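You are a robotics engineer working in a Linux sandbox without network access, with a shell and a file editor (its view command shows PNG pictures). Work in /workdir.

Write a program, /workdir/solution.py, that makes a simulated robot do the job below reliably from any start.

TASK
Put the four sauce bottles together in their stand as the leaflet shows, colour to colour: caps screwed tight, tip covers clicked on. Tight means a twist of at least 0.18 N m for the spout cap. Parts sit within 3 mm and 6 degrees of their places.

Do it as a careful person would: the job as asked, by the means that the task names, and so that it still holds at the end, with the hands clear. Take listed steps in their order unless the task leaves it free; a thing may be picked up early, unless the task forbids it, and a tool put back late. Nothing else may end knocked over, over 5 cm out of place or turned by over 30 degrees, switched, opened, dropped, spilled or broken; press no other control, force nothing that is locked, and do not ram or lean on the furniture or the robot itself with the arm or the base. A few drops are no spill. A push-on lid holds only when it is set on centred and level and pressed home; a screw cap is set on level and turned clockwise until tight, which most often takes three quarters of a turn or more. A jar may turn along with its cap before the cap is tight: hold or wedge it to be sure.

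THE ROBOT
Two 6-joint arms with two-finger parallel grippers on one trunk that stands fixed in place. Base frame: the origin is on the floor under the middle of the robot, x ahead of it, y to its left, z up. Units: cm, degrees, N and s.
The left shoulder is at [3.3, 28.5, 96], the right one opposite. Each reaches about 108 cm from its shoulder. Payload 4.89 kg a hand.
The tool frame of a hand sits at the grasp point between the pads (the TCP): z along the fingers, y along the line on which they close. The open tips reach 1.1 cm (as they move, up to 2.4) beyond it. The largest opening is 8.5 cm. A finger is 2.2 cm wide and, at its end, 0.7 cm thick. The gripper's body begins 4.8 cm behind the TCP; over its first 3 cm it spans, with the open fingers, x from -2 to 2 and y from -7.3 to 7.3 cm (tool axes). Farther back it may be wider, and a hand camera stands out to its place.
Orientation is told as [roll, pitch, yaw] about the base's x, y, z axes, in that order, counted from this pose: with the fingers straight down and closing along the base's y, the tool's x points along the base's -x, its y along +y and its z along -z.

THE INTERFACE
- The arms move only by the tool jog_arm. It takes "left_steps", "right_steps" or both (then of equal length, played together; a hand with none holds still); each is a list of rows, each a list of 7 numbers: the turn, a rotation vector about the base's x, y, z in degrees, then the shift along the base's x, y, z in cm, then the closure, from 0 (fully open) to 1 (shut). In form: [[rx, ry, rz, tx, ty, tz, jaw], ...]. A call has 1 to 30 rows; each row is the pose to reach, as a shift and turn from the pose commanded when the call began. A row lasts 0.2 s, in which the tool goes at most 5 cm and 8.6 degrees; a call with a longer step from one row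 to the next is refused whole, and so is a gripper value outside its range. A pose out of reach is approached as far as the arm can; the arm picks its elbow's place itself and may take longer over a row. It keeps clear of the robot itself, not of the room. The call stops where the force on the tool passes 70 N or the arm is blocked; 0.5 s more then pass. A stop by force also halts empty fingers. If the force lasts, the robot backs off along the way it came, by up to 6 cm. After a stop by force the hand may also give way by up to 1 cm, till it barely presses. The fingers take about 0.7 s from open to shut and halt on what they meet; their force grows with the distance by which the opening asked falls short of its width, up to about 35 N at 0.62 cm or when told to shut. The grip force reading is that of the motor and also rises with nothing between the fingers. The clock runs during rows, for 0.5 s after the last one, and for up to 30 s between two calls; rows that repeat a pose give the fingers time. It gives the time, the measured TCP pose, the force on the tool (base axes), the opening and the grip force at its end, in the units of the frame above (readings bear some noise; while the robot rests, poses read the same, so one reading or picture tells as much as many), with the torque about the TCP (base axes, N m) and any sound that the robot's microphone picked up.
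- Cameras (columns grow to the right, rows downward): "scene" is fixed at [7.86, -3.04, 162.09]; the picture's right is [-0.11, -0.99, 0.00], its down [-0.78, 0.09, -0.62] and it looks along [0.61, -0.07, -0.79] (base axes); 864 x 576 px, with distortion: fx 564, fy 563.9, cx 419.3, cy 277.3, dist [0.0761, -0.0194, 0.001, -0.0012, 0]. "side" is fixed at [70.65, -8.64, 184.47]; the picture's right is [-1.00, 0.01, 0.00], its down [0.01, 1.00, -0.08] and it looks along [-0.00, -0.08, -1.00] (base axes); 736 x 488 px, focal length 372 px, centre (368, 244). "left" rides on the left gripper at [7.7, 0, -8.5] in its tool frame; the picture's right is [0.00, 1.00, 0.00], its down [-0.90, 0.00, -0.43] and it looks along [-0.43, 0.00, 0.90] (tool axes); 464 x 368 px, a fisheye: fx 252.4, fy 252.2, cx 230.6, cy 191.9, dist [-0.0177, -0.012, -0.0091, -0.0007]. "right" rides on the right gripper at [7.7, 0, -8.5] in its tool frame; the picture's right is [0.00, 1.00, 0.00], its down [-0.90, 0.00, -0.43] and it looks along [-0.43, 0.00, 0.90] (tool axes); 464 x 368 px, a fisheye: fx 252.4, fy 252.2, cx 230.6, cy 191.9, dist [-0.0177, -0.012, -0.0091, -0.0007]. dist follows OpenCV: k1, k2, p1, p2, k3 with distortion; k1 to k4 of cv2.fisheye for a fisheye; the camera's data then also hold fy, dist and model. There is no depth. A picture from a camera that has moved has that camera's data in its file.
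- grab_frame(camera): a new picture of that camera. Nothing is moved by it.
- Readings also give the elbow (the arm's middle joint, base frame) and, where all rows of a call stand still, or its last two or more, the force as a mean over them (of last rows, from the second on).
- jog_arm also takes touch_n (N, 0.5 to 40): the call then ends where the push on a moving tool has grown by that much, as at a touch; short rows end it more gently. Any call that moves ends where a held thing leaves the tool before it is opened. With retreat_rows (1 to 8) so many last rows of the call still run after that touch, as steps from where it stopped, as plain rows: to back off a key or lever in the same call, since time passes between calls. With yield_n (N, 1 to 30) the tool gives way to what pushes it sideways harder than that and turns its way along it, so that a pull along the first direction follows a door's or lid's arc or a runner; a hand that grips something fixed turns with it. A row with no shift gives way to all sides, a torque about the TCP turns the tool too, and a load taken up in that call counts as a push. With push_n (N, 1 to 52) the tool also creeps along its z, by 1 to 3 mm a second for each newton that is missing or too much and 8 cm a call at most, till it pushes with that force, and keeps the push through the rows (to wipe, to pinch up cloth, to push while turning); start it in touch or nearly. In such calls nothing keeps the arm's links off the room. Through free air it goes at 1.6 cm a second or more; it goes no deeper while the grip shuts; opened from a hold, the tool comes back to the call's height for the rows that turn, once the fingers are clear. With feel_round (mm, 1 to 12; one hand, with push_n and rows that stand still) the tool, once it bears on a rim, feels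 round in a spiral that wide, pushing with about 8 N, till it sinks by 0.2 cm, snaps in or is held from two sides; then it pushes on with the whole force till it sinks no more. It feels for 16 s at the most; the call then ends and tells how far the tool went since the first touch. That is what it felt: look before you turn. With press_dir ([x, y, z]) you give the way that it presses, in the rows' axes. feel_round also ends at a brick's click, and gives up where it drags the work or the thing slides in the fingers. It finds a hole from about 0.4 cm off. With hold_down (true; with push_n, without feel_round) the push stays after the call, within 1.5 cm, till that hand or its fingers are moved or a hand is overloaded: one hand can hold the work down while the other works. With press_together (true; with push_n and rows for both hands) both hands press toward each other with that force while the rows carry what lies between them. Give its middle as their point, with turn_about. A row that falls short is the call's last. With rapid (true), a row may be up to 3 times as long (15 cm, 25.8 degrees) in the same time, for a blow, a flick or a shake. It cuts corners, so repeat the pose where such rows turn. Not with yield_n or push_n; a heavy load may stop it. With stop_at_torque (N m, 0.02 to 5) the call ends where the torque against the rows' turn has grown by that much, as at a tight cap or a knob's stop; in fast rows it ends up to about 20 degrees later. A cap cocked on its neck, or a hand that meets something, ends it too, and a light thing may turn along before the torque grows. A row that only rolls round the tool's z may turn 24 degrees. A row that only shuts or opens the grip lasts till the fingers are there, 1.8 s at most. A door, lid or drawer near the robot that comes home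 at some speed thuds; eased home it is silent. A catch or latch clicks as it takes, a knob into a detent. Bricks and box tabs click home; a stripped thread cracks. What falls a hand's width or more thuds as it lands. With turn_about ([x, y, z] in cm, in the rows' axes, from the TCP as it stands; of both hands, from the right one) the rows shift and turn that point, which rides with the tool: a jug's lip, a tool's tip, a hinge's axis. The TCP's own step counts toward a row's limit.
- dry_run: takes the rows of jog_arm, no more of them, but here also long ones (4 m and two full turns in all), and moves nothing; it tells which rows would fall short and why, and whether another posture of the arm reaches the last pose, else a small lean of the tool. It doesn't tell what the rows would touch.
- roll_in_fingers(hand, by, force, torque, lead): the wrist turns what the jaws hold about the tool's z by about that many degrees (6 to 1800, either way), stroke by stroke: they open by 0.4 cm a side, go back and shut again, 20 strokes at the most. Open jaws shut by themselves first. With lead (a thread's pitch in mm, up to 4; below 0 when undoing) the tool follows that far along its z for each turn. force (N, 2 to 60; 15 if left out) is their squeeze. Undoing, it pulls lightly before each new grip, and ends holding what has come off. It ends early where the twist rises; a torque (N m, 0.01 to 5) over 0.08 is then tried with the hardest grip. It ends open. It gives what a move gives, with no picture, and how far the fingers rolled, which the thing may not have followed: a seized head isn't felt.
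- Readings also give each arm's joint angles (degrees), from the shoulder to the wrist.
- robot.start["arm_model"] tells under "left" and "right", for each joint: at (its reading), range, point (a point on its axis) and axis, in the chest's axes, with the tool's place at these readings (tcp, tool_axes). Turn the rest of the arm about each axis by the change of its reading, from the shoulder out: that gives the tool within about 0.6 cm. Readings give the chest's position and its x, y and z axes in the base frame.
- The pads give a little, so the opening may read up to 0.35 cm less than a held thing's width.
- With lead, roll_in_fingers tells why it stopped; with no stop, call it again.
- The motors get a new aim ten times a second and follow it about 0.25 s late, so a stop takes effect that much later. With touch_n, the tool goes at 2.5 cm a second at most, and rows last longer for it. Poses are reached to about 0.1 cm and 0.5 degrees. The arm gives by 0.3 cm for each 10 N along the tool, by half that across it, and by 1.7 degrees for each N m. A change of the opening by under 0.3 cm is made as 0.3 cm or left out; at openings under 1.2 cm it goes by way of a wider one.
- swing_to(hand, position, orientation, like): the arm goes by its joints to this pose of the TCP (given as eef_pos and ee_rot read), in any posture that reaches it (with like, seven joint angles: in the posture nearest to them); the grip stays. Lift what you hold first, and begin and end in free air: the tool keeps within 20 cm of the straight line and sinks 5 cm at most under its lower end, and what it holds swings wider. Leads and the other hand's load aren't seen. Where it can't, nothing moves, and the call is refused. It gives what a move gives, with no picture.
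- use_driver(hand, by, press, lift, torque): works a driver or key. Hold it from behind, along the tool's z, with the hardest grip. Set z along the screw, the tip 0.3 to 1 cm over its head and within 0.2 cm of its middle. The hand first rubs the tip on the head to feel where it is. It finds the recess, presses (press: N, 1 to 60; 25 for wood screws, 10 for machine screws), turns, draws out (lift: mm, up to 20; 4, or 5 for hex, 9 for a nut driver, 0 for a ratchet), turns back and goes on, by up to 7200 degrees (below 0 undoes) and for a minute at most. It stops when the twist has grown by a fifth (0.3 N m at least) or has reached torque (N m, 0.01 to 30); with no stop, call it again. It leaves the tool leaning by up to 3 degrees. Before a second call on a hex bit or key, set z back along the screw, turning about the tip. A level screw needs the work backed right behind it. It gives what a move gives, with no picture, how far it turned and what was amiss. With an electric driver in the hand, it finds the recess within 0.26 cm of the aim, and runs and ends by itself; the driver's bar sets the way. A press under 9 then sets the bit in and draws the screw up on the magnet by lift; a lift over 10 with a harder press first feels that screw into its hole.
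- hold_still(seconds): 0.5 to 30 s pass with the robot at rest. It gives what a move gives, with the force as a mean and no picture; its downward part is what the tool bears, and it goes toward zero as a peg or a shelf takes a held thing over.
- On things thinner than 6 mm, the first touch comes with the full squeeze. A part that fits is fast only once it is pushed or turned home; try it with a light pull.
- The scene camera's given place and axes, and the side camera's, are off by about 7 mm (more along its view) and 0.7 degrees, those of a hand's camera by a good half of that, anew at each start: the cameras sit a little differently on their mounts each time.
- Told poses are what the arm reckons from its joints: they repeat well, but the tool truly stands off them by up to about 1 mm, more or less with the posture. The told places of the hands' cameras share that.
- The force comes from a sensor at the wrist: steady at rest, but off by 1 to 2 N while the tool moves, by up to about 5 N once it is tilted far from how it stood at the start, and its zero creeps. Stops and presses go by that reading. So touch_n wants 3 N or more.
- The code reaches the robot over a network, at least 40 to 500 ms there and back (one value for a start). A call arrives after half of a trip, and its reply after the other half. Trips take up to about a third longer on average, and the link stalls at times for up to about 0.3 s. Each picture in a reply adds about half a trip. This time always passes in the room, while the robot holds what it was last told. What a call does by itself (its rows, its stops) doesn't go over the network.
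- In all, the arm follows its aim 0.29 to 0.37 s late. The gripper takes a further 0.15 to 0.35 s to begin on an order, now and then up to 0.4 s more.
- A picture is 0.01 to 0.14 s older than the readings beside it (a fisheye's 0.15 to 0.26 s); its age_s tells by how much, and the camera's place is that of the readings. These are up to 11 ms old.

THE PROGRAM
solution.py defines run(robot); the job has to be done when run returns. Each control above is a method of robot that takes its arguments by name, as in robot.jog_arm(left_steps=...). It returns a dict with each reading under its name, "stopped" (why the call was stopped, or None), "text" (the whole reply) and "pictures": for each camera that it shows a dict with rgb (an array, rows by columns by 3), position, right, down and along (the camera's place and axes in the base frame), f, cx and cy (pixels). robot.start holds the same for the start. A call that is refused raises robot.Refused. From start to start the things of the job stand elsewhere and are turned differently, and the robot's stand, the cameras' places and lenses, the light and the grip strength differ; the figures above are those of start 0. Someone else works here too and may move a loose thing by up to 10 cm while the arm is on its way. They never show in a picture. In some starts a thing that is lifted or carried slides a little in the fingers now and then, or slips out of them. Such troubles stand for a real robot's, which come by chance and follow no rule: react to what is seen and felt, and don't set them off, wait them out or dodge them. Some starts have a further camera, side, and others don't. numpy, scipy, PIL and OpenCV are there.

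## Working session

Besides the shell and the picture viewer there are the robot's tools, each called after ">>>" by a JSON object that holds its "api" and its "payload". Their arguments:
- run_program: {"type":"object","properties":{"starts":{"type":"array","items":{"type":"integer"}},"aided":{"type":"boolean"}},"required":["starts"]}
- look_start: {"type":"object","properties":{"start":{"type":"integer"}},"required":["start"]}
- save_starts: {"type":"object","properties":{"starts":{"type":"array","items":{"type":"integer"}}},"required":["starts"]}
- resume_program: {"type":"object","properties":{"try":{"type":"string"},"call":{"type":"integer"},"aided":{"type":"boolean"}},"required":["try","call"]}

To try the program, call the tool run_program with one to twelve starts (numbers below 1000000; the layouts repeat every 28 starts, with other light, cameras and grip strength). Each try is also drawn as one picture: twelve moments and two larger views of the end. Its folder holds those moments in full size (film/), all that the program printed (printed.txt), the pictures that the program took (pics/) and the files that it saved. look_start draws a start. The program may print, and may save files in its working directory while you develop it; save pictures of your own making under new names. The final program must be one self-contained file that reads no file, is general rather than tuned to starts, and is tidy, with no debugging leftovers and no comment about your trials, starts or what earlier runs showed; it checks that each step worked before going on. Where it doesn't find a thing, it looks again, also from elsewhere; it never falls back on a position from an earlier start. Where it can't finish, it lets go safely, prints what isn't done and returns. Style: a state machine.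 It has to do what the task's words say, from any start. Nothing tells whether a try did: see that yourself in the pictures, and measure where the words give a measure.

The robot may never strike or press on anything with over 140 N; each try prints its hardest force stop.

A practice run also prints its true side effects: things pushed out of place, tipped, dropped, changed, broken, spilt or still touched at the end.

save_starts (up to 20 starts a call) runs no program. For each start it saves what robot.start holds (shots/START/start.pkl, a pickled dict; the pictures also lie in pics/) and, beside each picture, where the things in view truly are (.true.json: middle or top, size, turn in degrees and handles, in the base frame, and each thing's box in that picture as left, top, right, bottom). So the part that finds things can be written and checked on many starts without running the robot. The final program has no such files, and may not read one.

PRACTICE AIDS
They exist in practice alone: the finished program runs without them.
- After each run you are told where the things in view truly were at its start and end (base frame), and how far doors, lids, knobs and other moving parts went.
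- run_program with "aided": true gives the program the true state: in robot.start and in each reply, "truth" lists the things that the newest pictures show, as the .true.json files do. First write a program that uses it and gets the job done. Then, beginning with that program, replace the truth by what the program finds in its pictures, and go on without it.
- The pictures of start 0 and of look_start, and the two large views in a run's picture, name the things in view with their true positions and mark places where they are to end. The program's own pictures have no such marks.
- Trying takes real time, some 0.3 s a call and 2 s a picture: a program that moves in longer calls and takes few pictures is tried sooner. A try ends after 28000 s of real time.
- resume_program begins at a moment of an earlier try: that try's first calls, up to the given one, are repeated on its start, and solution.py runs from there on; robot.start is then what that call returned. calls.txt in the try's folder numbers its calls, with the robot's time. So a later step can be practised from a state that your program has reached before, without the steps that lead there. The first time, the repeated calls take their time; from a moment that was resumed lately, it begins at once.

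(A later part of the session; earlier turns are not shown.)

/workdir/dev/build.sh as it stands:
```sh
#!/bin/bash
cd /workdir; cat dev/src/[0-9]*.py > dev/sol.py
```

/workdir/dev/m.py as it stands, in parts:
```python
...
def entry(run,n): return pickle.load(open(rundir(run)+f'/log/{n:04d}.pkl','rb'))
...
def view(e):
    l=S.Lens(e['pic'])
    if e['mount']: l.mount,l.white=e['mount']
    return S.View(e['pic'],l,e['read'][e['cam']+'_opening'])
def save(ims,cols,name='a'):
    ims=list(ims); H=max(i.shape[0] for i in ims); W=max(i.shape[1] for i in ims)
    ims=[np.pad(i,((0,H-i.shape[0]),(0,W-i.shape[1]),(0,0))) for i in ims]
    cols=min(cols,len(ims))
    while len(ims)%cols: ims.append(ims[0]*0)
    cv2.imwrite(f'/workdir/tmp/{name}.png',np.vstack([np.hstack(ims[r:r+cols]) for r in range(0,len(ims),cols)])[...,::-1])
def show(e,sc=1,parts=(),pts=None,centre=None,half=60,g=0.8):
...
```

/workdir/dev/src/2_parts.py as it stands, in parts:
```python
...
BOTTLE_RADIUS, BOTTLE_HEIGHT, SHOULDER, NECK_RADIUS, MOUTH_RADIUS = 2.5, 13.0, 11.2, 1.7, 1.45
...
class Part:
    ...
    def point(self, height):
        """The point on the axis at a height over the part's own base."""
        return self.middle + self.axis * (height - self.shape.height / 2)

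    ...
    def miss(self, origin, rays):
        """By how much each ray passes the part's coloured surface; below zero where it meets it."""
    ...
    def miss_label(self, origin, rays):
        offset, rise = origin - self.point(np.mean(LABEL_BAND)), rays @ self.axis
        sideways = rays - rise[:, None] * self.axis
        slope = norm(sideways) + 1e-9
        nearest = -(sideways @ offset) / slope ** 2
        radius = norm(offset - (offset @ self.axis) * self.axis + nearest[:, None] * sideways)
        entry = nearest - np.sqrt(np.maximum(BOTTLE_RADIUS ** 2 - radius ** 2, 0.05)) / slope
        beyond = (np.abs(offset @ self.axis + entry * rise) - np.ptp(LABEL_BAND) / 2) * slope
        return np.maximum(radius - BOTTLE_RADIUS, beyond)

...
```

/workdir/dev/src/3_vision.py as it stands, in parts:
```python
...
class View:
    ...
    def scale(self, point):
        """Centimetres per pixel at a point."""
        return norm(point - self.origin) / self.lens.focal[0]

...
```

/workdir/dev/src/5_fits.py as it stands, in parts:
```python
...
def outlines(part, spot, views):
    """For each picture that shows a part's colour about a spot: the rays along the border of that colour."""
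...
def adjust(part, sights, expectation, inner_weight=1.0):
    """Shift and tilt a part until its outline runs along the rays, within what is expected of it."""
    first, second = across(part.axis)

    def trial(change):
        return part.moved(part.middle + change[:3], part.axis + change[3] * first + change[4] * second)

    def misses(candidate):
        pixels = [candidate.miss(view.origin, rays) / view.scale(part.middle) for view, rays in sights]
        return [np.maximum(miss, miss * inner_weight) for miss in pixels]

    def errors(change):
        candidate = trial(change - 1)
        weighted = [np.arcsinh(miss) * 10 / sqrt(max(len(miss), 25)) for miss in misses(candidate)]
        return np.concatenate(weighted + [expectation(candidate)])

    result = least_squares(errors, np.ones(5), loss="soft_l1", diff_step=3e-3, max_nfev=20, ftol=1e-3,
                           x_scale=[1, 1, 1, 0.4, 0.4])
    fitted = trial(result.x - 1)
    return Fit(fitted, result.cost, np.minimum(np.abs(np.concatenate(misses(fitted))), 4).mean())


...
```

View /workdir/tmp/a.png

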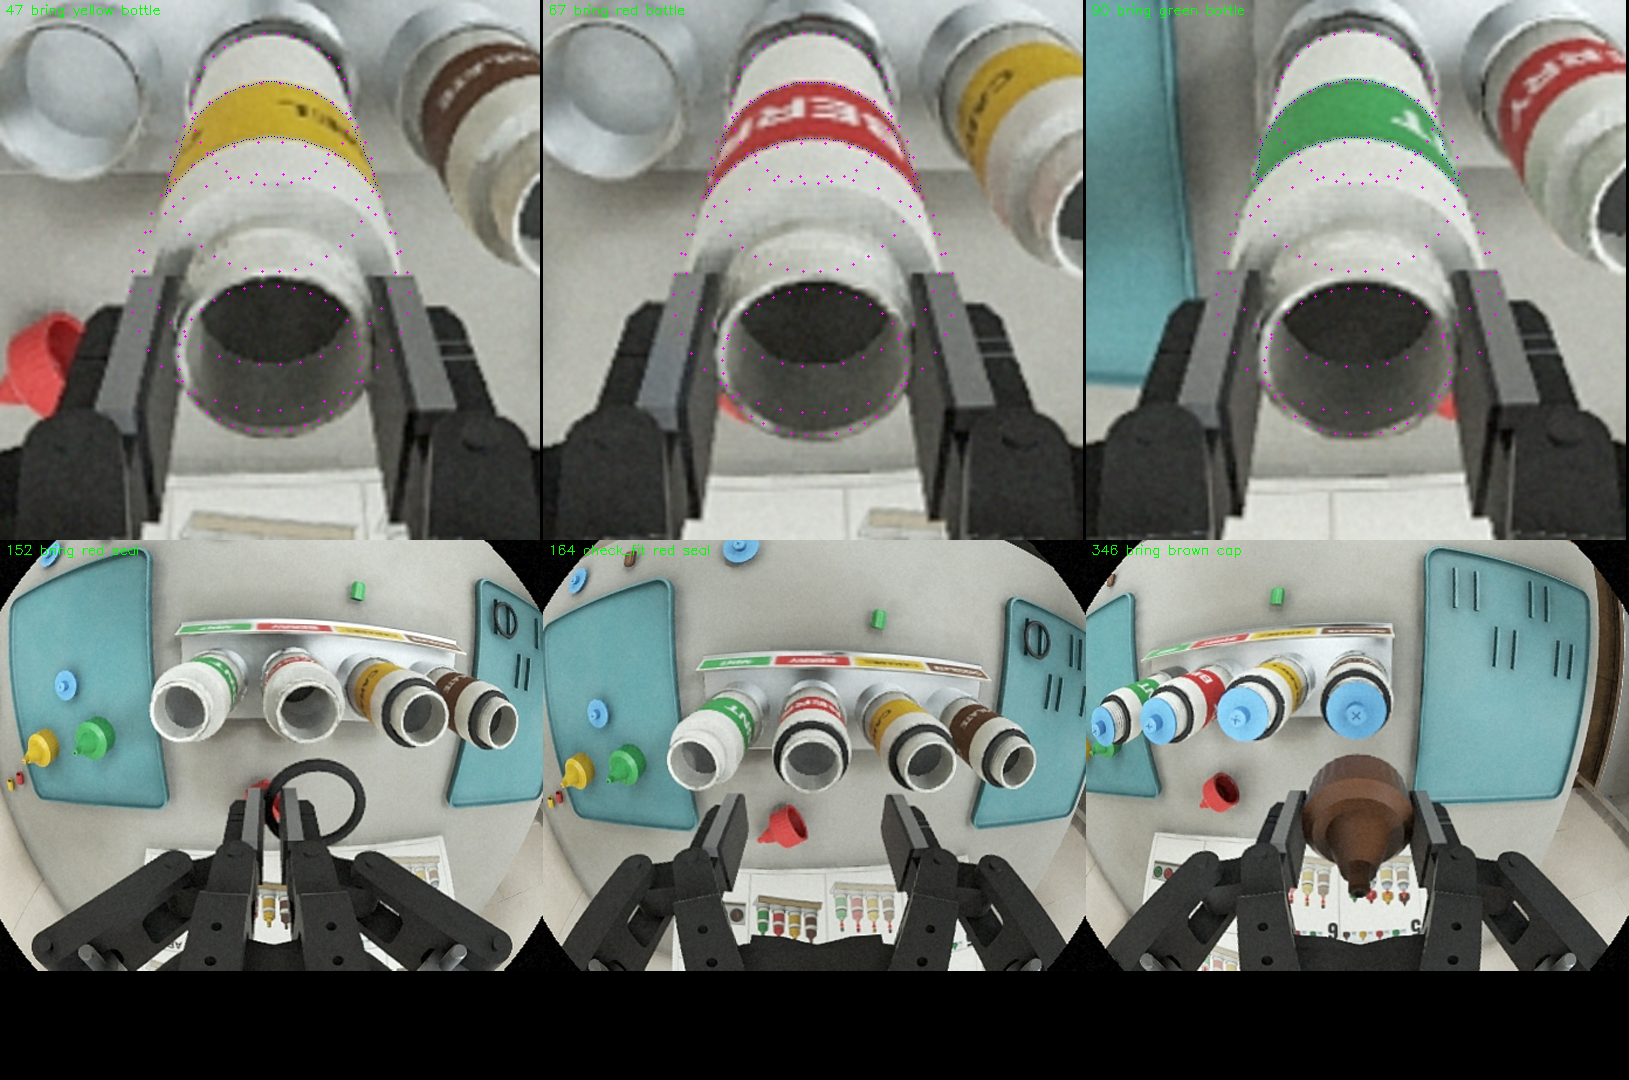

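```bash
cd /workdir; python - <<'E'
p='dev/src/5_fits.py'; s=open(p).read()
s=s.replace("""        weighted = [np.arcsinh(miss) * 10 / sqrt(max(len(miss), 25)) for miss in misses(candidate)]
""","""        weighted = [np.sign(miss) * np.sqrt(np.log1p(2 * miss ** 2) * 25 / max(len(miss), 25)) for miss in misses(candidate)]
""").replace("""np.ones(5), loss="soft_l1", diff_step""","np.ones(5), diff_step")
open(p,'w').write(s)
p='dev/src/2_parts.py'; s=open(p).read()
s=s.replace("return np.maximum(radius - BOTTLE_RADIUS, beyond)","return np.maximum(radius - BOTTLE_RADIUS + 0.07, beyond)")
open(p,'w').write(s)
E
dev/build.sh; cd dev; python ev.py 029 bottle,cap 0 346 | grep -v "^29\|^30\|^31\|^32"; cat > ../tmp/c7.py <<'E'
import sys; sys.path.insert(0,'/workdir/dev')
from ev import *
e=entry('029',346); v=view(e); p=e['room'].fitted['valve','brown']; print(p.middle,v.origin,[t for t in e['truth'] if 'valve' in t['name']])
s=S.outlines(p,p.point(0.7),[v]); print(p.miss(v.origin,s[0][1])/v.scale(p.middle))
save([show(e,8,[p],centre=p.middle,half=45)],1)
E
python ../tmp/c7.py
```

```text
      prior [ 0.06 -0.07 -0.11]
47 bring yellow bottle held err 0.44 cost 10 tilt 0.5 az 154 [ 0.01  0.04 -0.02] 0 64.0
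      prior [-0.02  0.02 -0.09]
49 bring yellow bottle held err 0.30 cost 6 tilt 0.2 az 51 [-0.24  0.04  0.96] 0 64.0
      prior [-0.23  0.05  0.97]
67 bring red bottle held err 0.40 cost 9 tilt 0.2 az -131 [-0.03  0.01  0.08] 0 151.0
      prior [0.02 0.01 0.04]
69 bring red bottle held err 0.25 cost 6 tilt 0.2 az 131 [-0.32 -0.04  1.07] 1 151.0
      prior [-0.3  -0.07  1.06]
90 bring green bottle held err 0.37 cost 8 tilt 0.3 az 110 [-0.01 -0.04  0.14] 1 -113.0
      prior [ 0.05 -0.05  0.11]
92 bring green bottle held err 0.25 cost 4 tilt 0.5 az 81 [-0.27  0.03  0.84] 0 -113.0
      prior [-0.25  0.03  0.81]
94 bring green bottle held err 0.18 cost 3 tilt 0.5 az -67 [-0.42 -0.02  1.58] 1 -113.0
      prior [-0.46  0.    1.58]
270 find_part brown cap one err 0.58 cost 12 tilt 120.5 az -49 [ 0.02 -0.07 -0.01] 121 -49.0
273 pick_up brown cap one err 0.70 cost 14 tilt 120.5 az -54 [-0.05 -0.13 -0.02] 121 -49.0
273 pick_up brown cap two err 0.66 cost 28 tilt 120.5 az -50 [ 0.03 -0.07 -0.02] 121 -49.0
286 find_part brown cap one err 1.73 cost 35 tilt 121.0 az 76 [0.7 1.7 0.1] 120 -128.0
288 pick_up brown cap one err 1.41 cost 27 tilt 120.6 az -156 [0.1  0.08 0.08] 120 -128.0
288 pick_up brown cap two err 0.93 cost 41 tilt 119.9 az -157 [0.03 0.05 0.1 ] 120 -128.0
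331 find_part brown cap one err 0.43 cost 7 tilt 0.5 az -178 [0.07 0.02 0.07] 0 67.0
333 pick_up brown cap one err 1.16 cost 19 tilt 0.0 az -10 [0.06 0.05 0.05] 0 67.0
333 pick_up brown cap two err 0.64 cost 26 tilt 0.2 az -175 [0.08 0.03 0.06] 0 67.0
339 find_part brown cap one err 0.51 cost 8 tilt 0.4 az -176 [0.07 0.04 0.07] 0 67.0
341 pick_up brown cap one err 0.97 cost 17 tilt 0.0 az -36 [0.05 0.03 0.05] 0 67.0
341 pick_up brown cap two err 0.57 cost 25 tilt 0.3 az 174 [0.07 0.03 0.06] 0 67.0
346 bring brown cap held err 1.37 cost 25 tilt 0.7 az 85 [-0.1   0.05  0.22] 0 111.0
      prior [-0.08 -0.01 -0.04]
346 bring brown cap seat err 1.43 cost 28 tilt 0.1 az -148 [-0.    0.02  0.05] 0 0.0
[58.95  1.1  86.33] [ 55.72  -2.05 103.07] [{'name': 'drip valve', 'centre': [64.1, -3.9, 86.3], 'size': [3.5, 3.5, 2.0], 'yaw': -149.0, 'tilt': 0, 'foot_top_z': [85.3, 87.2]}, {'name': 'drip valve', 'centre': [59.0, 1.1, 86.3], 'size': [3.5, 3.5, 2.0], 'yaw': 0.0, 'tilt': 0, 'foot_top_z': [85.3, 87.2]}, {'name': 'drip valve', 'centre': [69.1, -8.9, 86.3], 'size': [3.5, 3.5, 2.0], 'yaw': -55.0, 'tilt': 0, 'foot_top_z': [85.3, 87.2]}, {'name': 'drip valve', 'centre': [74.0, -14.0, 86.3], 'size': [3.5, 3.5, 2.0], 'yaw': 57.0, 'tilt': 0, 'foot_top_z': [85.3, 87.2]}]
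[2.4  1.14 2.08 2.37 2.36 2.37 1.64 0.87 0.85 0.99 1.24 1.07 1.06 1.28 1.19 0.81 0.92 0.97 1.28 1.3  1.17 1.27 0.98 1.13 1.02 1.03 1.   0.89 0.87 0.71 0.9  0.79 1.79 0.48 0.62 0.66 0.6  3.8  4.
 4.61 0.3  0.62 1.45 1.69 2.25 1.76 2.12 2.11 2.42 1.59 2.05]
```

View /workdir/tmp/a.png

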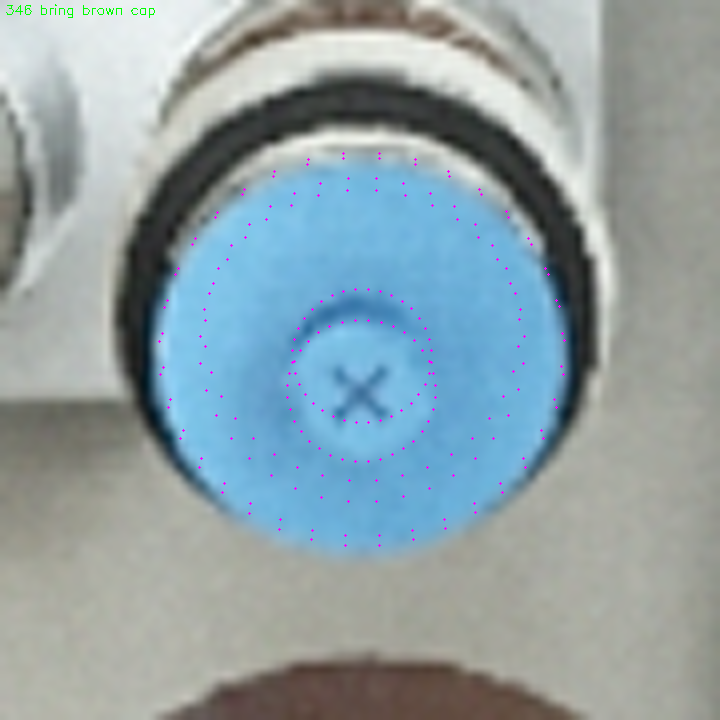

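```bash
cd /workdir; wc -l dev/src/*.py; cat dev/build.sh dev/use.sh dev/harness.py; cat dev/src/1_base.py dev/src/2_parts.py
```

```text
  216 dev/src/1_base.py
  238 dev/src/2_parts.py
  183 dev/src/3_vision.py
  221 dev/src/4_survey.py
  170 dev/src/5_fits.py
  277 dev/src/6_arm.py
  258 dev/src/7_plan.py
  409 dev/src/8_job.py
 1972 total
#!/bin/bash
cd /workdir; cat dev/src/[0-9]*.py > dev/sol.py
#!/bin/bash
# use.sh 'keyword arguments of harness.run'
cd /workdir; dev/build.sh
cat > solution.py <<F
import sys; sys.path.insert(0,'/workdir/dev')
import harness
def run(robot): harness.run(robot,$1)
F
"""Development wrapper: logs calls, pictures and truth, saves the job at each step for resuming."""
import sys, os, pickle, time, traceback, glob
sys.path.insert(0,'/workdir/dev')
import numpy as np
import sol as S
np.set_printoptions(precision=2,suppress=True,linewidth=200)
class Proxy:
    def __init__(s,r,n=0):
        s.r=r; s.start=r.start; s.Refused=r.Refused; s.n=n; s.calls=open('trace.txt','w'); s.job=None; s.state=''; s.last=r.start; s.k=0
        os.makedirs('log',exist_ok=True)
    def jog_arm(s,**kw):
        L=s.r.jog_arm(**kw); s.n+=1; s.last=L
        h='left' if 'left_steps' in kw else 'right'; rows=kw[h+'_steps']
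        ex=[l for l in L['text'].split('\n') if l.startswith('heard')]
        print(s.n,s.state,h[0],len(rows),np.round(rows[-1],2),{k:(np.round(v,2) if k=='turn_about' else v) for k,v in kw.items() if 'steps' not in k},'->',L[h+'_eef_pos'],L[h+'_ee_rot'],'F',L[h+'_wrist_force'],'T',L[h+'_wrist_torque'],'w',L[h+'_opening'],L['stopped'] or '',ex or '','t',L['t'],file=s.calls,flush=True)
        if ex and 'snap' not in ex[0]: print('   ',s.n,s.state,ex)
        return L
    def grab_frame(s,camera):
        r=s.r.grab_frame(camera=camera); s.n+=1
        j=s.job; a=[a for a in j.arms if a.hand==camera][0]
        e=dict(tag=f'{s.n} {s.state} {j.sauce} {j.kind}',n=s.n,state=s.state,cam=camera,pic=r['pictures'][camera],truth=r.get('truth'),read={k:v for k,v in s.last.items() if k not in('pictures','text','truth')},kind=j.kind,sauce=j.sauce,part=j.part,held=a.held,room=j.room,mount=None if a.lens is None else (a.lens.mount,a.lens.white))
        pickle.dump(e,open(f'log/{s.n:04d}.pkl','wb')); print(s.n,s.state,'picture',camera,file=s.calls,flush=True)
        return r
STATES='survey next_step find_part search pick_up set_aside bring set_on let_go push_seal run_down click_on check_fit tighten recover finish give_up'.split()
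class Stop(Exception): pass
def run(robot,resume=None,until=None,limit=None,verbose=True):
    P=Proxy(robot); job=S.Job(P); P.job=job
    if resume:
        d=pickle.load(open(glob.glob(f'/workdir/runs/{resume[0]}*/log/job{resume[1]:04d}.pkl')[0],'rb')); P.n=resume[1]
        job.room.__dict__.update(d['room'].__dict__); job.tight=d['tight']
        for a,(lens,op) in zip(job.arms,d['arms']): a.lens=lens; a.opening=op
    def wrap(name):
        f=getattr(S.Job,name)
        def g():
            P.state=name
            if name=='next_step':
                pickle.dump(dict(room=job.room,tight=job.tight,arms=[(a.lens,a.opening) for a in job.arms]),open(f'log/job{P.n:04d}.pkl','wb'))
            n=P.n; r=f(job)
            if name=='next_step':
                if verbose: print(f'[{P.n}] {job.sauce} {job.kind} t={P.last["t"]}',flush=True)
                if until and job.kind==until: raise Stop
            if name=='find_part' and job.grasp and verbose and r.__name__=='pick_up':
                g=job.grasp; print('   ',n,job.part.middle,'tilt %.0f az %.0f'%(job.part.tilt,S.azimuth_of(job.part.axis)),g.arm.hand,g.purpose,S.HOLDS[job.kind].index(g.hold),'lean %.0f'%g.pose.lean)
            if name=='search': print('   ',n,'search')
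            if limit and sum(job.setbacks.values())>=limit: raise Stop
            return r
        g.__name__=name; setattr(job,name,g)
    for n in [n for n in dir(S.Job) if n in STATES or n in getattr(S,'MORE',())]: wrap(n)
    if resume: job.survey=job.next_step
    try: job.run()
    except Stop: print('stopped by harness')
    except Exception: traceback.print_exc(file=sys.stdout)
    print('calls',P.n,'t',P.last['t'],'cpu %.0f'%time.process_time(),'setbacks',sum(job.setbacks.values()))
"""Put four sauce bottles together in their stand, colour to colour.

The program is a state machine (class Job). It surveys the table with the hand cameras and then
works through the leaflet: bottles, neck seals, drip valves, spout caps, tightening, tip covers.
Each part is looked at right before it is taken, again in the hand, and once more in its place.

Units are cm, degrees, N and N m. Places are in the robot's base frame unless told otherwise.
"""
from collections import Counter, namedtuple
from functools import lru_cache
from itertools import combinations, permutations, product
from math import acos, asin, atan2, cos, degrees, hypot, radians, sin, sqrt

import cv2
import numpy as np
from scipy.ndimage import map_coordinates
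from scipy.optimize import least_squares, linear_sum_assignment
from scipy.spatial.transform import Rotation

HANDS = ("right", "left")
UP = np.array([0.0, 0.0, 1.0])
FLAT = np.array([1.0, 1.0, 0.0])


class Setback(Exception):
    """A step did not work; it may be tried again after a fresh look."""


# ---------------------------------------------------------------------------------- geometry

def norm(v):
    return np.linalg.norm(v, axis=-1)


def unit(v):
    v = np.asarray(v, float)
    return v / (norm(v)[..., None] + 1e-12)


def heading(azimuth):
    return np.array([cos(radians(azimuth)), sin(radians(azimuth)), 0.0])


def azimuth_of(v):
    return degrees(atan2(v[1], v[0]))


def angle_between(a, b):
    return degrees(acos(np.clip(unit(a) @ unit(b), -1, 1)))


def turn(vector):
    """The rotation matrix of a rotation vector in degrees."""
    return cv2.Rodrigues(np.radians(np.asarray(vector, float)))[0]


def turn_vector(matrix):
    return Rotation.from_matrix(matrix).as_rotvec(degrees=True)


def swing(a, b):
    """The shortest rotation vector that takes direction a to direction b."""
    return unit(np.cross(a, b)) * angle_between(a, b)


def across(axis):
    """Two unit vectors at right angles to an axis and to each other."""
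    first = unit(np.cross(axis, UP if abs(axis[2]) < 0.9 else [1.0, 0.0, 0.0]))
    return first, np.cross(axis, first)


def at_height(point, z):
    return np.array([point[0], point[1], z], float)


def grid(*ranges):
    """All points of a lattice, one per row."""
    return np.stack(np.meshgrid(*ranges, indexing="ij"), -1).reshape(-1, len(ranges))


def span(half, step):
    return np.arange(-round(half / step), round(half / step) + 1) * step


def box_distance(offset, half):
    """The signed distance to a box, of points given from its middle along its axes."""
    excess = np.abs(offset) - half
    return norm(np.maximum(excess, 0)) + np.minimum(excess.max(-1), 0)


class Frame:
    """An origin with two level axes, u and v."""

    def __init__(self, origin, yaw):
        self.origin, self.yaw = np.asarray(origin, float), yaw
        self.u, self.v = heading(yaw), heading(yaw + 90)
        self.axes = np.array([self.u, self.v, UP])

    def point(self, local):
        return self.origin + np.asarray(local, float) @ self.axes

    def local(self, points):
        return (points - self.origin) @ self.axes.T


# --------------------------------------------------------------------------------- the robot

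FINGERS_DOWN = np.diag([-1.0, 1.0, -1.0])
FULL_OPENING = 8.53
PAD_HALF_WIDTH, PAD_THICKNESS, PAD_LENGTH = 1.1, 0.7, 3.75
ARM_BASE = {"right": np.array([6.0, -42.0, 96.0]), "left": np.array([6.0, 42.0, 96.0])}
UPPER_ARM, FOREARM, WRIST_SIDE, WRIST_STEP, WRIST_TO_TCP = 42.5, 39.2, 13.4, 10.0, 24.2
JOINT_RANGE = np.array([[-165, 165], [-90, 107], [14, 159], [-61, 268], [20, 160], [-171, 171]])
CAMERA_PLACE = np.array([7.7, 0.0, -8.5])
CAMERA_AXES = Rotation.from_matrix(np.array([[0, 1, 0], [-0.902, 0, -0.4316], [-0.4316, 0, 0.902]]).T).as_matrix()

Posture = namedtuple("Posture", "joints balls")


class Pose(namedtuple("Pose", "position rotation")):
    def shifted(self, offset):
        return Pose(self.position + offset, self.rotation)

    def turned(self, vector, about):
        return Pose(about + turn(vector) @ (self.position - about), turn(vector) @ self.rotation)

    def gap(self, other):
        """The distance and the angle to another pose."""
        return norm(other.position - self.position), norm(turn_vector(other.rotation @ self.rotation.T))

    @property
    def lean(self):
        return angle_between(self.rotation[:, 2], -UP)

    @property
    def eye(self):
        return self.position + self.rotation @ CAMERA_PLACE


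def aim(yaw, lean=0.0, toward=0.0):
    """A tool orientation: fingers down and turned by yaw, then leant toward an azimuth."""
    return turn(np.cross(heading(toward), UP) * lean) @ turn(UP * yaw) @ FINGERS_DOWN


def reach_of_tips(opening):
    """How far the finger tips stand beyond the TCP at an opening."""
    return sqrt(5.75 ** 2 - (opening / 2 - 0.55) ** 2) - 3.3


def posture(hand, position, rotation):
    """The joint angles of a pose and balls that fill the arm; None if it is out of reach."""
    side = 1 if hand == "right" else -1
    base, forward = ARM_BASE[hand], rotation[:, 2]
    wrist = position - WRIST_TO_TCP * forward - base
    radius = hypot(wrist[0], wrist[1])
    if radius < 25:
        return None
    pan = atan2(wrist[1], wrist[0]) - side * asin(WRIST_SIDE / radius)
    out, lateral = np.array([cos(pan), sin(pan), 0]), np.array([-sin(pan), cos(pan), 0])
    pitch = atan2(-(forward @ out), -forward[2])
    step = cos(pitch) * out - sin(pitch) * UP
    inner = wrist - WRIST_STEP * step
    ahead, above = inner @ out, inner[2]
    bend = (ahead ** 2 + above ** 2 - UPPER_ARM ** 2 - FOREARM ** 2) / (2 * UPPER_ARM * FOREARM)
    if abs(bend) > 1:
        return None
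    elbow = acos(bend)
    lift = atan2(ahead, above) - atan2(FOREARM * sin(elbow), UPPER_ARM + FOREARM * cos(elbow))
    joints = np.degrees([side * pan, lift, elbow, lift + elbow - pitch, acos(side * forward @ lateral),
                         atan2(side * step @ rotation[:, 1], -step @ rotation[:, 0])])
    if (joints < JOINT_RANGE[:, 0]).any() or (joints > JOINT_RANGE[:, 1]).any():
        return None
    end = ahead * out + above * UP
    knee = UPPER_ARM * (sin(lift) * out + cos(lift) * UP)
    centres = [wrist - 5 * step, inner, inner - 3 * step, (inner + end) / 2, end - 3 * side * lateral,
               end, end + (knee - end) / 6, end + (knee - end) / 3]
    return Posture(joints, np.c_[base + np.array(centres), np.full(len(centres), 4.8)])


def pose_of(hand, joints):
    """The pose that joint angles give."""
    side = 1 if hand == "right" else -1
    lift, elbow, fold, tilt, roll = np.radians(joints[1:])
    out, lateral, pitch = heading(side * joints[0]), heading(side * joints[0] + 90), lift + elbow - fold
    step = cos(pitch) * out - sin(pitch) * UP
    forward = side * cos(tilt) * lateral - sin(tilt) * (sin(pitch) * out + cos(pitch) * UP)
    x_axis = -cos(roll) * step - side * sin(roll) * np.cross(forward, step)
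    wrist = sum(length * (sin(angle) * out + cos(angle) * UP) for length, angle in ((UPPER_ARM, lift),
                                                                                  (FOREARM, lift + elbow)))
    wrist += ARM_BASE[hand] + side * WRIST_SIDE * lateral + WRIST_STEP * step
    return Pose(wrist + WRIST_TO_TCP * forward, np.array([x_axis, np.cross(forward, x_axis), forward]).T)


@lru_cache(maxsize=64)
def hand_balls(opening):
    """Balls (x, y, z, radius) in the tool frame that outline the hand at an opening."""
    inner, tip = opening / 2, reach_of_tips(opening)
    finger = [(x, inner + y, tip - back, 0.0) for x in (-PAD_HALF_WIDTH, 0, PAD_HALF_WIDTH)
              for y, back in ((0, 0), (0.7, 0), (0, 1.2), (1.3, 0.65), (0, 2.4), (1.3, 1.8), (1.3, 3))]
    for x in (-0.8, 0.8):
        finger += [(x, inner + 1.0, tip - 4.9, 1.0), (x, (inner + 2.3) / 2, tip / 2 - 6.5, 1.1)]
        for share in (0, 0.33, 0.67, 1):
            finger.append((x * 0.8, (1 - share) * (inner + 2.45) + share * 6.3,
                           (1 - share) * (tip - 5.1) - share * 8.4, 0.8))
    finger += [(0, 1.2, -6.5, 1.8), (0, 3.2, -8.7, 1.8)]
    body = [(0, 0, z, 4.1) for z in (-13, -16, -19, -22, -25, -27)]
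    body += [(0, 0, -9, 2.2), (2.6, 0, -11.3, 1.3), (5.2, 0, -11.5, 1.0), (8.1, 0, -10, 1.9),
             (-4.3, 0.7, -9.7, 1.8), (-4.3, -0.7, -9.7, 1.8), (-4.2, 0, -11.3, 2.0)]
    return np.array(finger + [(x, -y, z, r) for x, y, z, r in finger] + body)


def placed(balls, position, rotation):
    """Balls of the tool frame in the base frame."""
    return np.c_[position + balls[:, :3] @ rotation.T, balls[:, 3]]


# --------------------------------------------------------------------------------- the parts

class Shape:
    """A solid of revolution, given by its outline as (radius, height) corners."""

    STEP, BORDER = 0.04, 1.0

    def __init__(self, outline):
        self.outline = np.array(outline, float)
        self.radius, self.height = self.outline.max(0)
        self.size = hypot(self.radius, self.height / 2)
        radii = np.arange(0, self.radius + self.BORDER, self.STEP)
        heights = np.arange(-self.BORDER, self.height + self.BORDER, self.STEP)
        closed = self.outline
        if closed[0, 0] == 0:
            closed = np.vstack([closed[1:-1], closed[-2:0:-1] * [-1, 1]])
        closed = closed.astype(np.float32)
        self.field = np.array([[-cv2.pointPolygonTest(closed, (r, h), True) for h in heights] for r in radii])
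        self.limit = np.array([[0, -self.BORDER], [radii[-1], heights[-1]]])

    def distance(self, radius, height):
        """The signed distance to the surface."""
        r, h = np.minimum(radius, self.limit[1, 0]), np.clip(height, *self.limit[:, 1])
        inside = map_coordinates(self.field, [r / self.STEP, (h + self.BORDER) / self.STEP], order=1, mode="nearest")
        return inside + np.hypot(radius - r, height - h)


BOTTLE_RADIUS, BOTTLE_HEIGHT, SHOULDER, NECK_RADIUS, MOUTH_RADIUS = 2.5, 13.0, 11.2, 1.7, 1.45
LABEL_BAND = (5.7, 9.7)
SEAL_RADIUS, SEAL_CORD = 2.05, 0.25
SHAPES = {
    "bottle": Shape([(0, 0), (BOTTLE_RADIUS, 0), (BOTTLE_RADIUS, SHOULDER), (NECK_RADIUS, SHOULDER),
                     (NECK_RADIUS, BOTTLE_HEIGHT), (0, BOTTLE_HEIGHT)]),
    "seal": Shape([(SEAL_RADIUS + SEAL_CORD * cos(a), SEAL_CORD + SEAL_CORD * sin(a))
                   for a in np.radians(np.arange(0, 360, 45))]),
    "valve": Shape([(0, 0), (1.42, 0), (1.42, 0.6), (1.75, 0.6), (1.75, 0.85), (0.6, 0.85), (0.6, 1.95), (0, 1.95)]),
    "cap": Shape([(0, 0), (2.25, 0), (2.25, 2.25), (1.7, 2.75), (1.2, 2.75), (0.6, 4.65), (0.33, 4.65), (0.33, 5.5),
                  (0, 5.5)]),
    "cover": Shape([(0, 0), (0.7, 0), (0.7, 1.5), (0.5, 1.8), (0, 1.8)]),
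}
SAUCES = ("brown", "yellow", "red", "green")
SEATS = {"bottle": 0.0, "seal": 11.2, "valve": 12.35, "cap": 11.75, "cover": 16.3}  # bases over the cup's floor

TABLE_TOP, TABLE_DEPTH = 72.0, 76.0
TRAY_FLOOR, TRAY_RIM, RIM_WIDTH, RIB_TOP, RIB_HALF = 72.6, 73.3, 0.9, 73.4, (1.4, 2.8)
STAND_HALF, CUP_FLOOR, CUP_RIM, CUP_RADII = np.array([14.4, 5.0, 2.4]), 73.0, 76.8, (2.65, 2.9)
CUPS = np.array([[u, 0.7, 0.0] for u in (-10.65, -3.55, 3.55, 10.65)])
STAND_LABELS = np.array([[u, -4.16, 2.2] for u in (-10.59, -3.53, 3.53, 10.59)])
LABEL_HALF, LABEL_LEAN = (3.28, 1.0), 18.0
LEAFLET_WIDTH, LEAFLET_LENGTH, LEAFLET_LEAN, LEAFLET_FOOT = 42.0, 30.0, 25.0, 20.0


def colour_of(kind, sauce):
    return {"seal": "black", "valve": "blue"}.get(kind, sauce)


class Part:
    """A part with its middle and its axis, which points up once the part is in its place."""

    def __init__(self, kind, colour, middle, axis=UP):
        self.kind, self.colour, self.shape = kind, colour, SHAPES[kind]
        self.middle, self.axis = np.array(middle, float), unit(axis)

    def __str__(self):
        return f"{self.colour} {self.kind}"

    def moved(self, middle, axis=None):
        return Part(self.kind, self.colour, middle, self.axis if axis is None else axis)

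    def carried(self, position, rotation):
        """The part that is given in a tool's frame, in the base frame."""
        return self.moved(position + rotation @ self.middle, rotation @ self.axis)

    def relative_to(self, position, rotation):
        return self.moved(rotation.T @ (self.middle - position), rotation.T @ self.axis)

    def point(self, height):
        """The point on the axis at a height over the part's own base."""
        return self.middle + self.axis * (height - self.shape.height / 2)

    @property
    def top(self):
        return self.point(self.shape.height)

    @property
    def tilt(self):
        return angle_between(self.axis, UP)

    @property
    def lowest(self):
        radii, heights = self.shape.outline.T
        slope = sqrt(max(0.0, 1 - self.axis[2] ** 2))
        return self.point(0)[2] + (heights * self.axis[2] - radii * slope).min()

    def resting_on(self, floor):
        return self.moved(self.middle + UP * (floor - self.lowest))

    def distance(self, points):
        offset = points - self.point(0)
        height = offset @ self.axis
        return self.shape.distance(np.sqrt(np.maximum((offset ** 2).sum(-1) - height ** 2, 0)), height)

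    def miss(self, origin, rays):
        """By how much each ray passes the part's coloured surface; below zero where it meets it."""
        if self.kind == "bottle":
            return self.miss_label(origin, rays)
        along = (rays @ (self.middle - origin))[:, None]
        for count, half in ((21, self.shape.size), (9, self.shape.size / 10)):
            along = along + np.linspace(-half, half, count)
            distance = self.distance(origin + along[..., None] * rays[:, None])
            along = np.take_along_axis(along, distance.argmin(1)[:, None], 1)
        return distance.min(1)

    def miss_label(self, origin, rays):
        offset, rise = origin - self.point(np.mean(LABEL_BAND)), rays @ self.axis
        sideways = rays - rise[:, None] * self.axis
        slope = norm(sideways) + 1e-9
        nearest = -(sideways @ offset) / slope ** 2
        radius = norm(offset - (offset @ self.axis) * self.axis + nearest[:, None] * sideways)
        entry = nearest - np.sqrt(np.maximum(BOTTLE_RADIUS ** 2 - radius ** 2, 0.05)) / slope
        beyond = (np.abs(offset @ self.axis + entry * rise) - np.ptp(LABEL_BAND) / 2) * slope
        return np.maximum(radius - BOTTLE_RADIUS + 0.07, beyond)

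    def circles(self, rings, count):
        """Points on circles round the axis, each circle given as (radius, height)."""
        first, second = across(self.axis)
        angles = np.linspace(0, 2 * np.pi, count, endpoint=False)[:, None]
        return np.array([self.point(h) + r * (first * np.cos(angles) + second * np.sin(angles)) for r, h in rings])

    def balls(self):
        """Points on the outline, as balls without a radius."""
        rings = [(r, h) for r, h in self.shape.outline if r > 0]
        if self.kind == "bottle":
            rings += [(self.shape.radius, h) for h in (2.5, 5, 7.5)]
        return np.pad(self.circles(rings, 8).reshape(-1, 3), ((0, 0), (0, 1)))


class Room:
    """What is known of the table and of the things on it."""

    def __init__(self):
        self.table = None
        self.table_width = None
        self.stand = None
        self.order = None
        self.leaflet = None
        self.trays = []
        self.ribs = []
        self.loose = []
        self.fitted = {}

    @property
    def parts(self):
        return self.loose + list(self.fitted.values())

    def cup(self, colour):
        return at_height(self.stand.point(CUPS[self.order.index(colour)]), CUP_FLOOR)

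    def seat(self, kind, sauce):
        """A part as it sits once it is fitted."""
        bottle = self.fitted.get(("bottle", sauce))
        foot = at_height(bottle.middle, CUP_FLOOR) if bottle else self.cup(sauce)
        return Part(kind, colour_of(kind, sauce), foot + UP * (SEATS[kind] + SHAPES[kind].height / 2))

    def stack(self, sauce):
        return [part for (_, name), part in self.fitted.items() if name == sauce]

    def move_stand(self, stand):
        """Take over a new place of the stand; what stands in it has gone along if it has really moved."""
        if self.stand and norm(stand.point(CUPS) - self.stand.point(CUPS)).max() > 0.25:
            for part in self.fitted.values():
                part.middle = stand.point(self.stand.local(part.middle))
        self.stand = stand

    def move_stack(self, sauce, point):
        for part in self.stack(sauce):
            part.middle = at_height(point, part.middle[2])

    def floor_under(self, points):
        on_tray = sum((np.abs(frame.local(points)[..., :2]) < half).all(-1) for frame, half in self.trays)
        return TABLE_TOP + (TRAY_FLOOR - TABLE_TOP) * (on_tray > 0)

    def inside_table(self, points):
        """How far points lie inside the table's outline."""
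        half = np.array([self.table_width, TABLE_DEPTH]) / 2
        return -box_distance(self.table.local(points)[..., :2] - half, half)

    def to_walls(self, points):
        local = self.table.local(points)
        return np.minimum(self.table_width - local[..., 0], TABLE_DEPTH - local[..., 1])

    def to_leaflet(self, points):
        u, v, z = np.moveaxis(self.leaflet.local(points), -1, 0)
        lean = radians(LEAFLET_LEAN)
        excess = np.stack([np.abs(u) - LEAFLET_WIDTH / 2, np.maximum(z * sin(lean) - v * cos(lean), v - LEAFLET_FOOT),
                           z - LEAFLET_LENGTH * cos(lean)], -1)
        return norm(np.maximum(excess, 0)) + np.minimum(excess.max(-1), 0)

    def to_stand(self, points):
        local = self.stand.local(points)
        return np.minimum(box_distance(local - [0, 0, 1.6], [*STAND_HALF[:2], 1.6]),
                          box_distance(local - [0, CUPS[0, 1], STAND_HALF[2]], [13.6, CUP_RADII[1], STAND_HALF[2]]))

    def to_ground(self, points):
        """The distance to the table top, the trays and their ribs."""
        height = points[..., 2]
        nearest = height - TABLE_TOP
        for frame, half in self.trays:
            outside = box_distance(frame.local(points)[..., :2], half)
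            for beside, top in ((outside, TRAY_FLOOR), (np.abs(outside + RIM_WIDTH / 2) - RIM_WIDTH / 2, TRAY_RIM)):
                over = height - top
                nearest = np.minimum(nearest, np.hypot(np.maximum(beside, 0), np.maximum(over, 0))
                                     + np.minimum(np.maximum(beside, over), 0))
        for frame in self.ribs:
            nearest = np.minimum(nearest, box_distance(frame.local(points), [*RIB_HALF, RIB_TOP - TABLE_TOP - 0.1]))
        return nearest

    def to_steps(self, points):
        """The level distance to the table's edge, the trays' rims and the ribs."""
        nearest = [self.inside_table(points)]
        nearest += [np.abs(box_distance(frame.local(points)[..., :2], half) + 0.5) - 0.5 for frame, half in self.trays]
        nearest += [box_distance(frame.local(points)[..., :2], RIB_HALF) for frame in self.ribs]
        return np.min(nearest, 0)

    def to_things(self, points, skip=()):
        """The distance to walls, leaflet, stand and parts, less a margin for what is known only roughly."""
        nearest = np.minimum(np.minimum(self.to_walls(points), self.to_leaflet(points)) - 0.4, self.to_stand(points))
        for part in self.parts:
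            near = norm(points - part.middle) < part.shape.size + 8
            if part not in skip and near.any():
                nearest[near] = np.minimum(nearest[near], part.distance(points[near]))
        return nearest

    def hides(self, eye, point, skip=()):
        """Whether the leaflet, the stand or a bottle with its parts is in the line of sight to a point."""
        small = [part for part in self.loose if part.kind != "bottle"]
        line = np.linspace(eye, point + unit(eye - point), 80)
        return bool((np.minimum(self.to_things(line, [*skip, *small]), 9)[self.to_walls(line) > 1] < 0.3).any())
```

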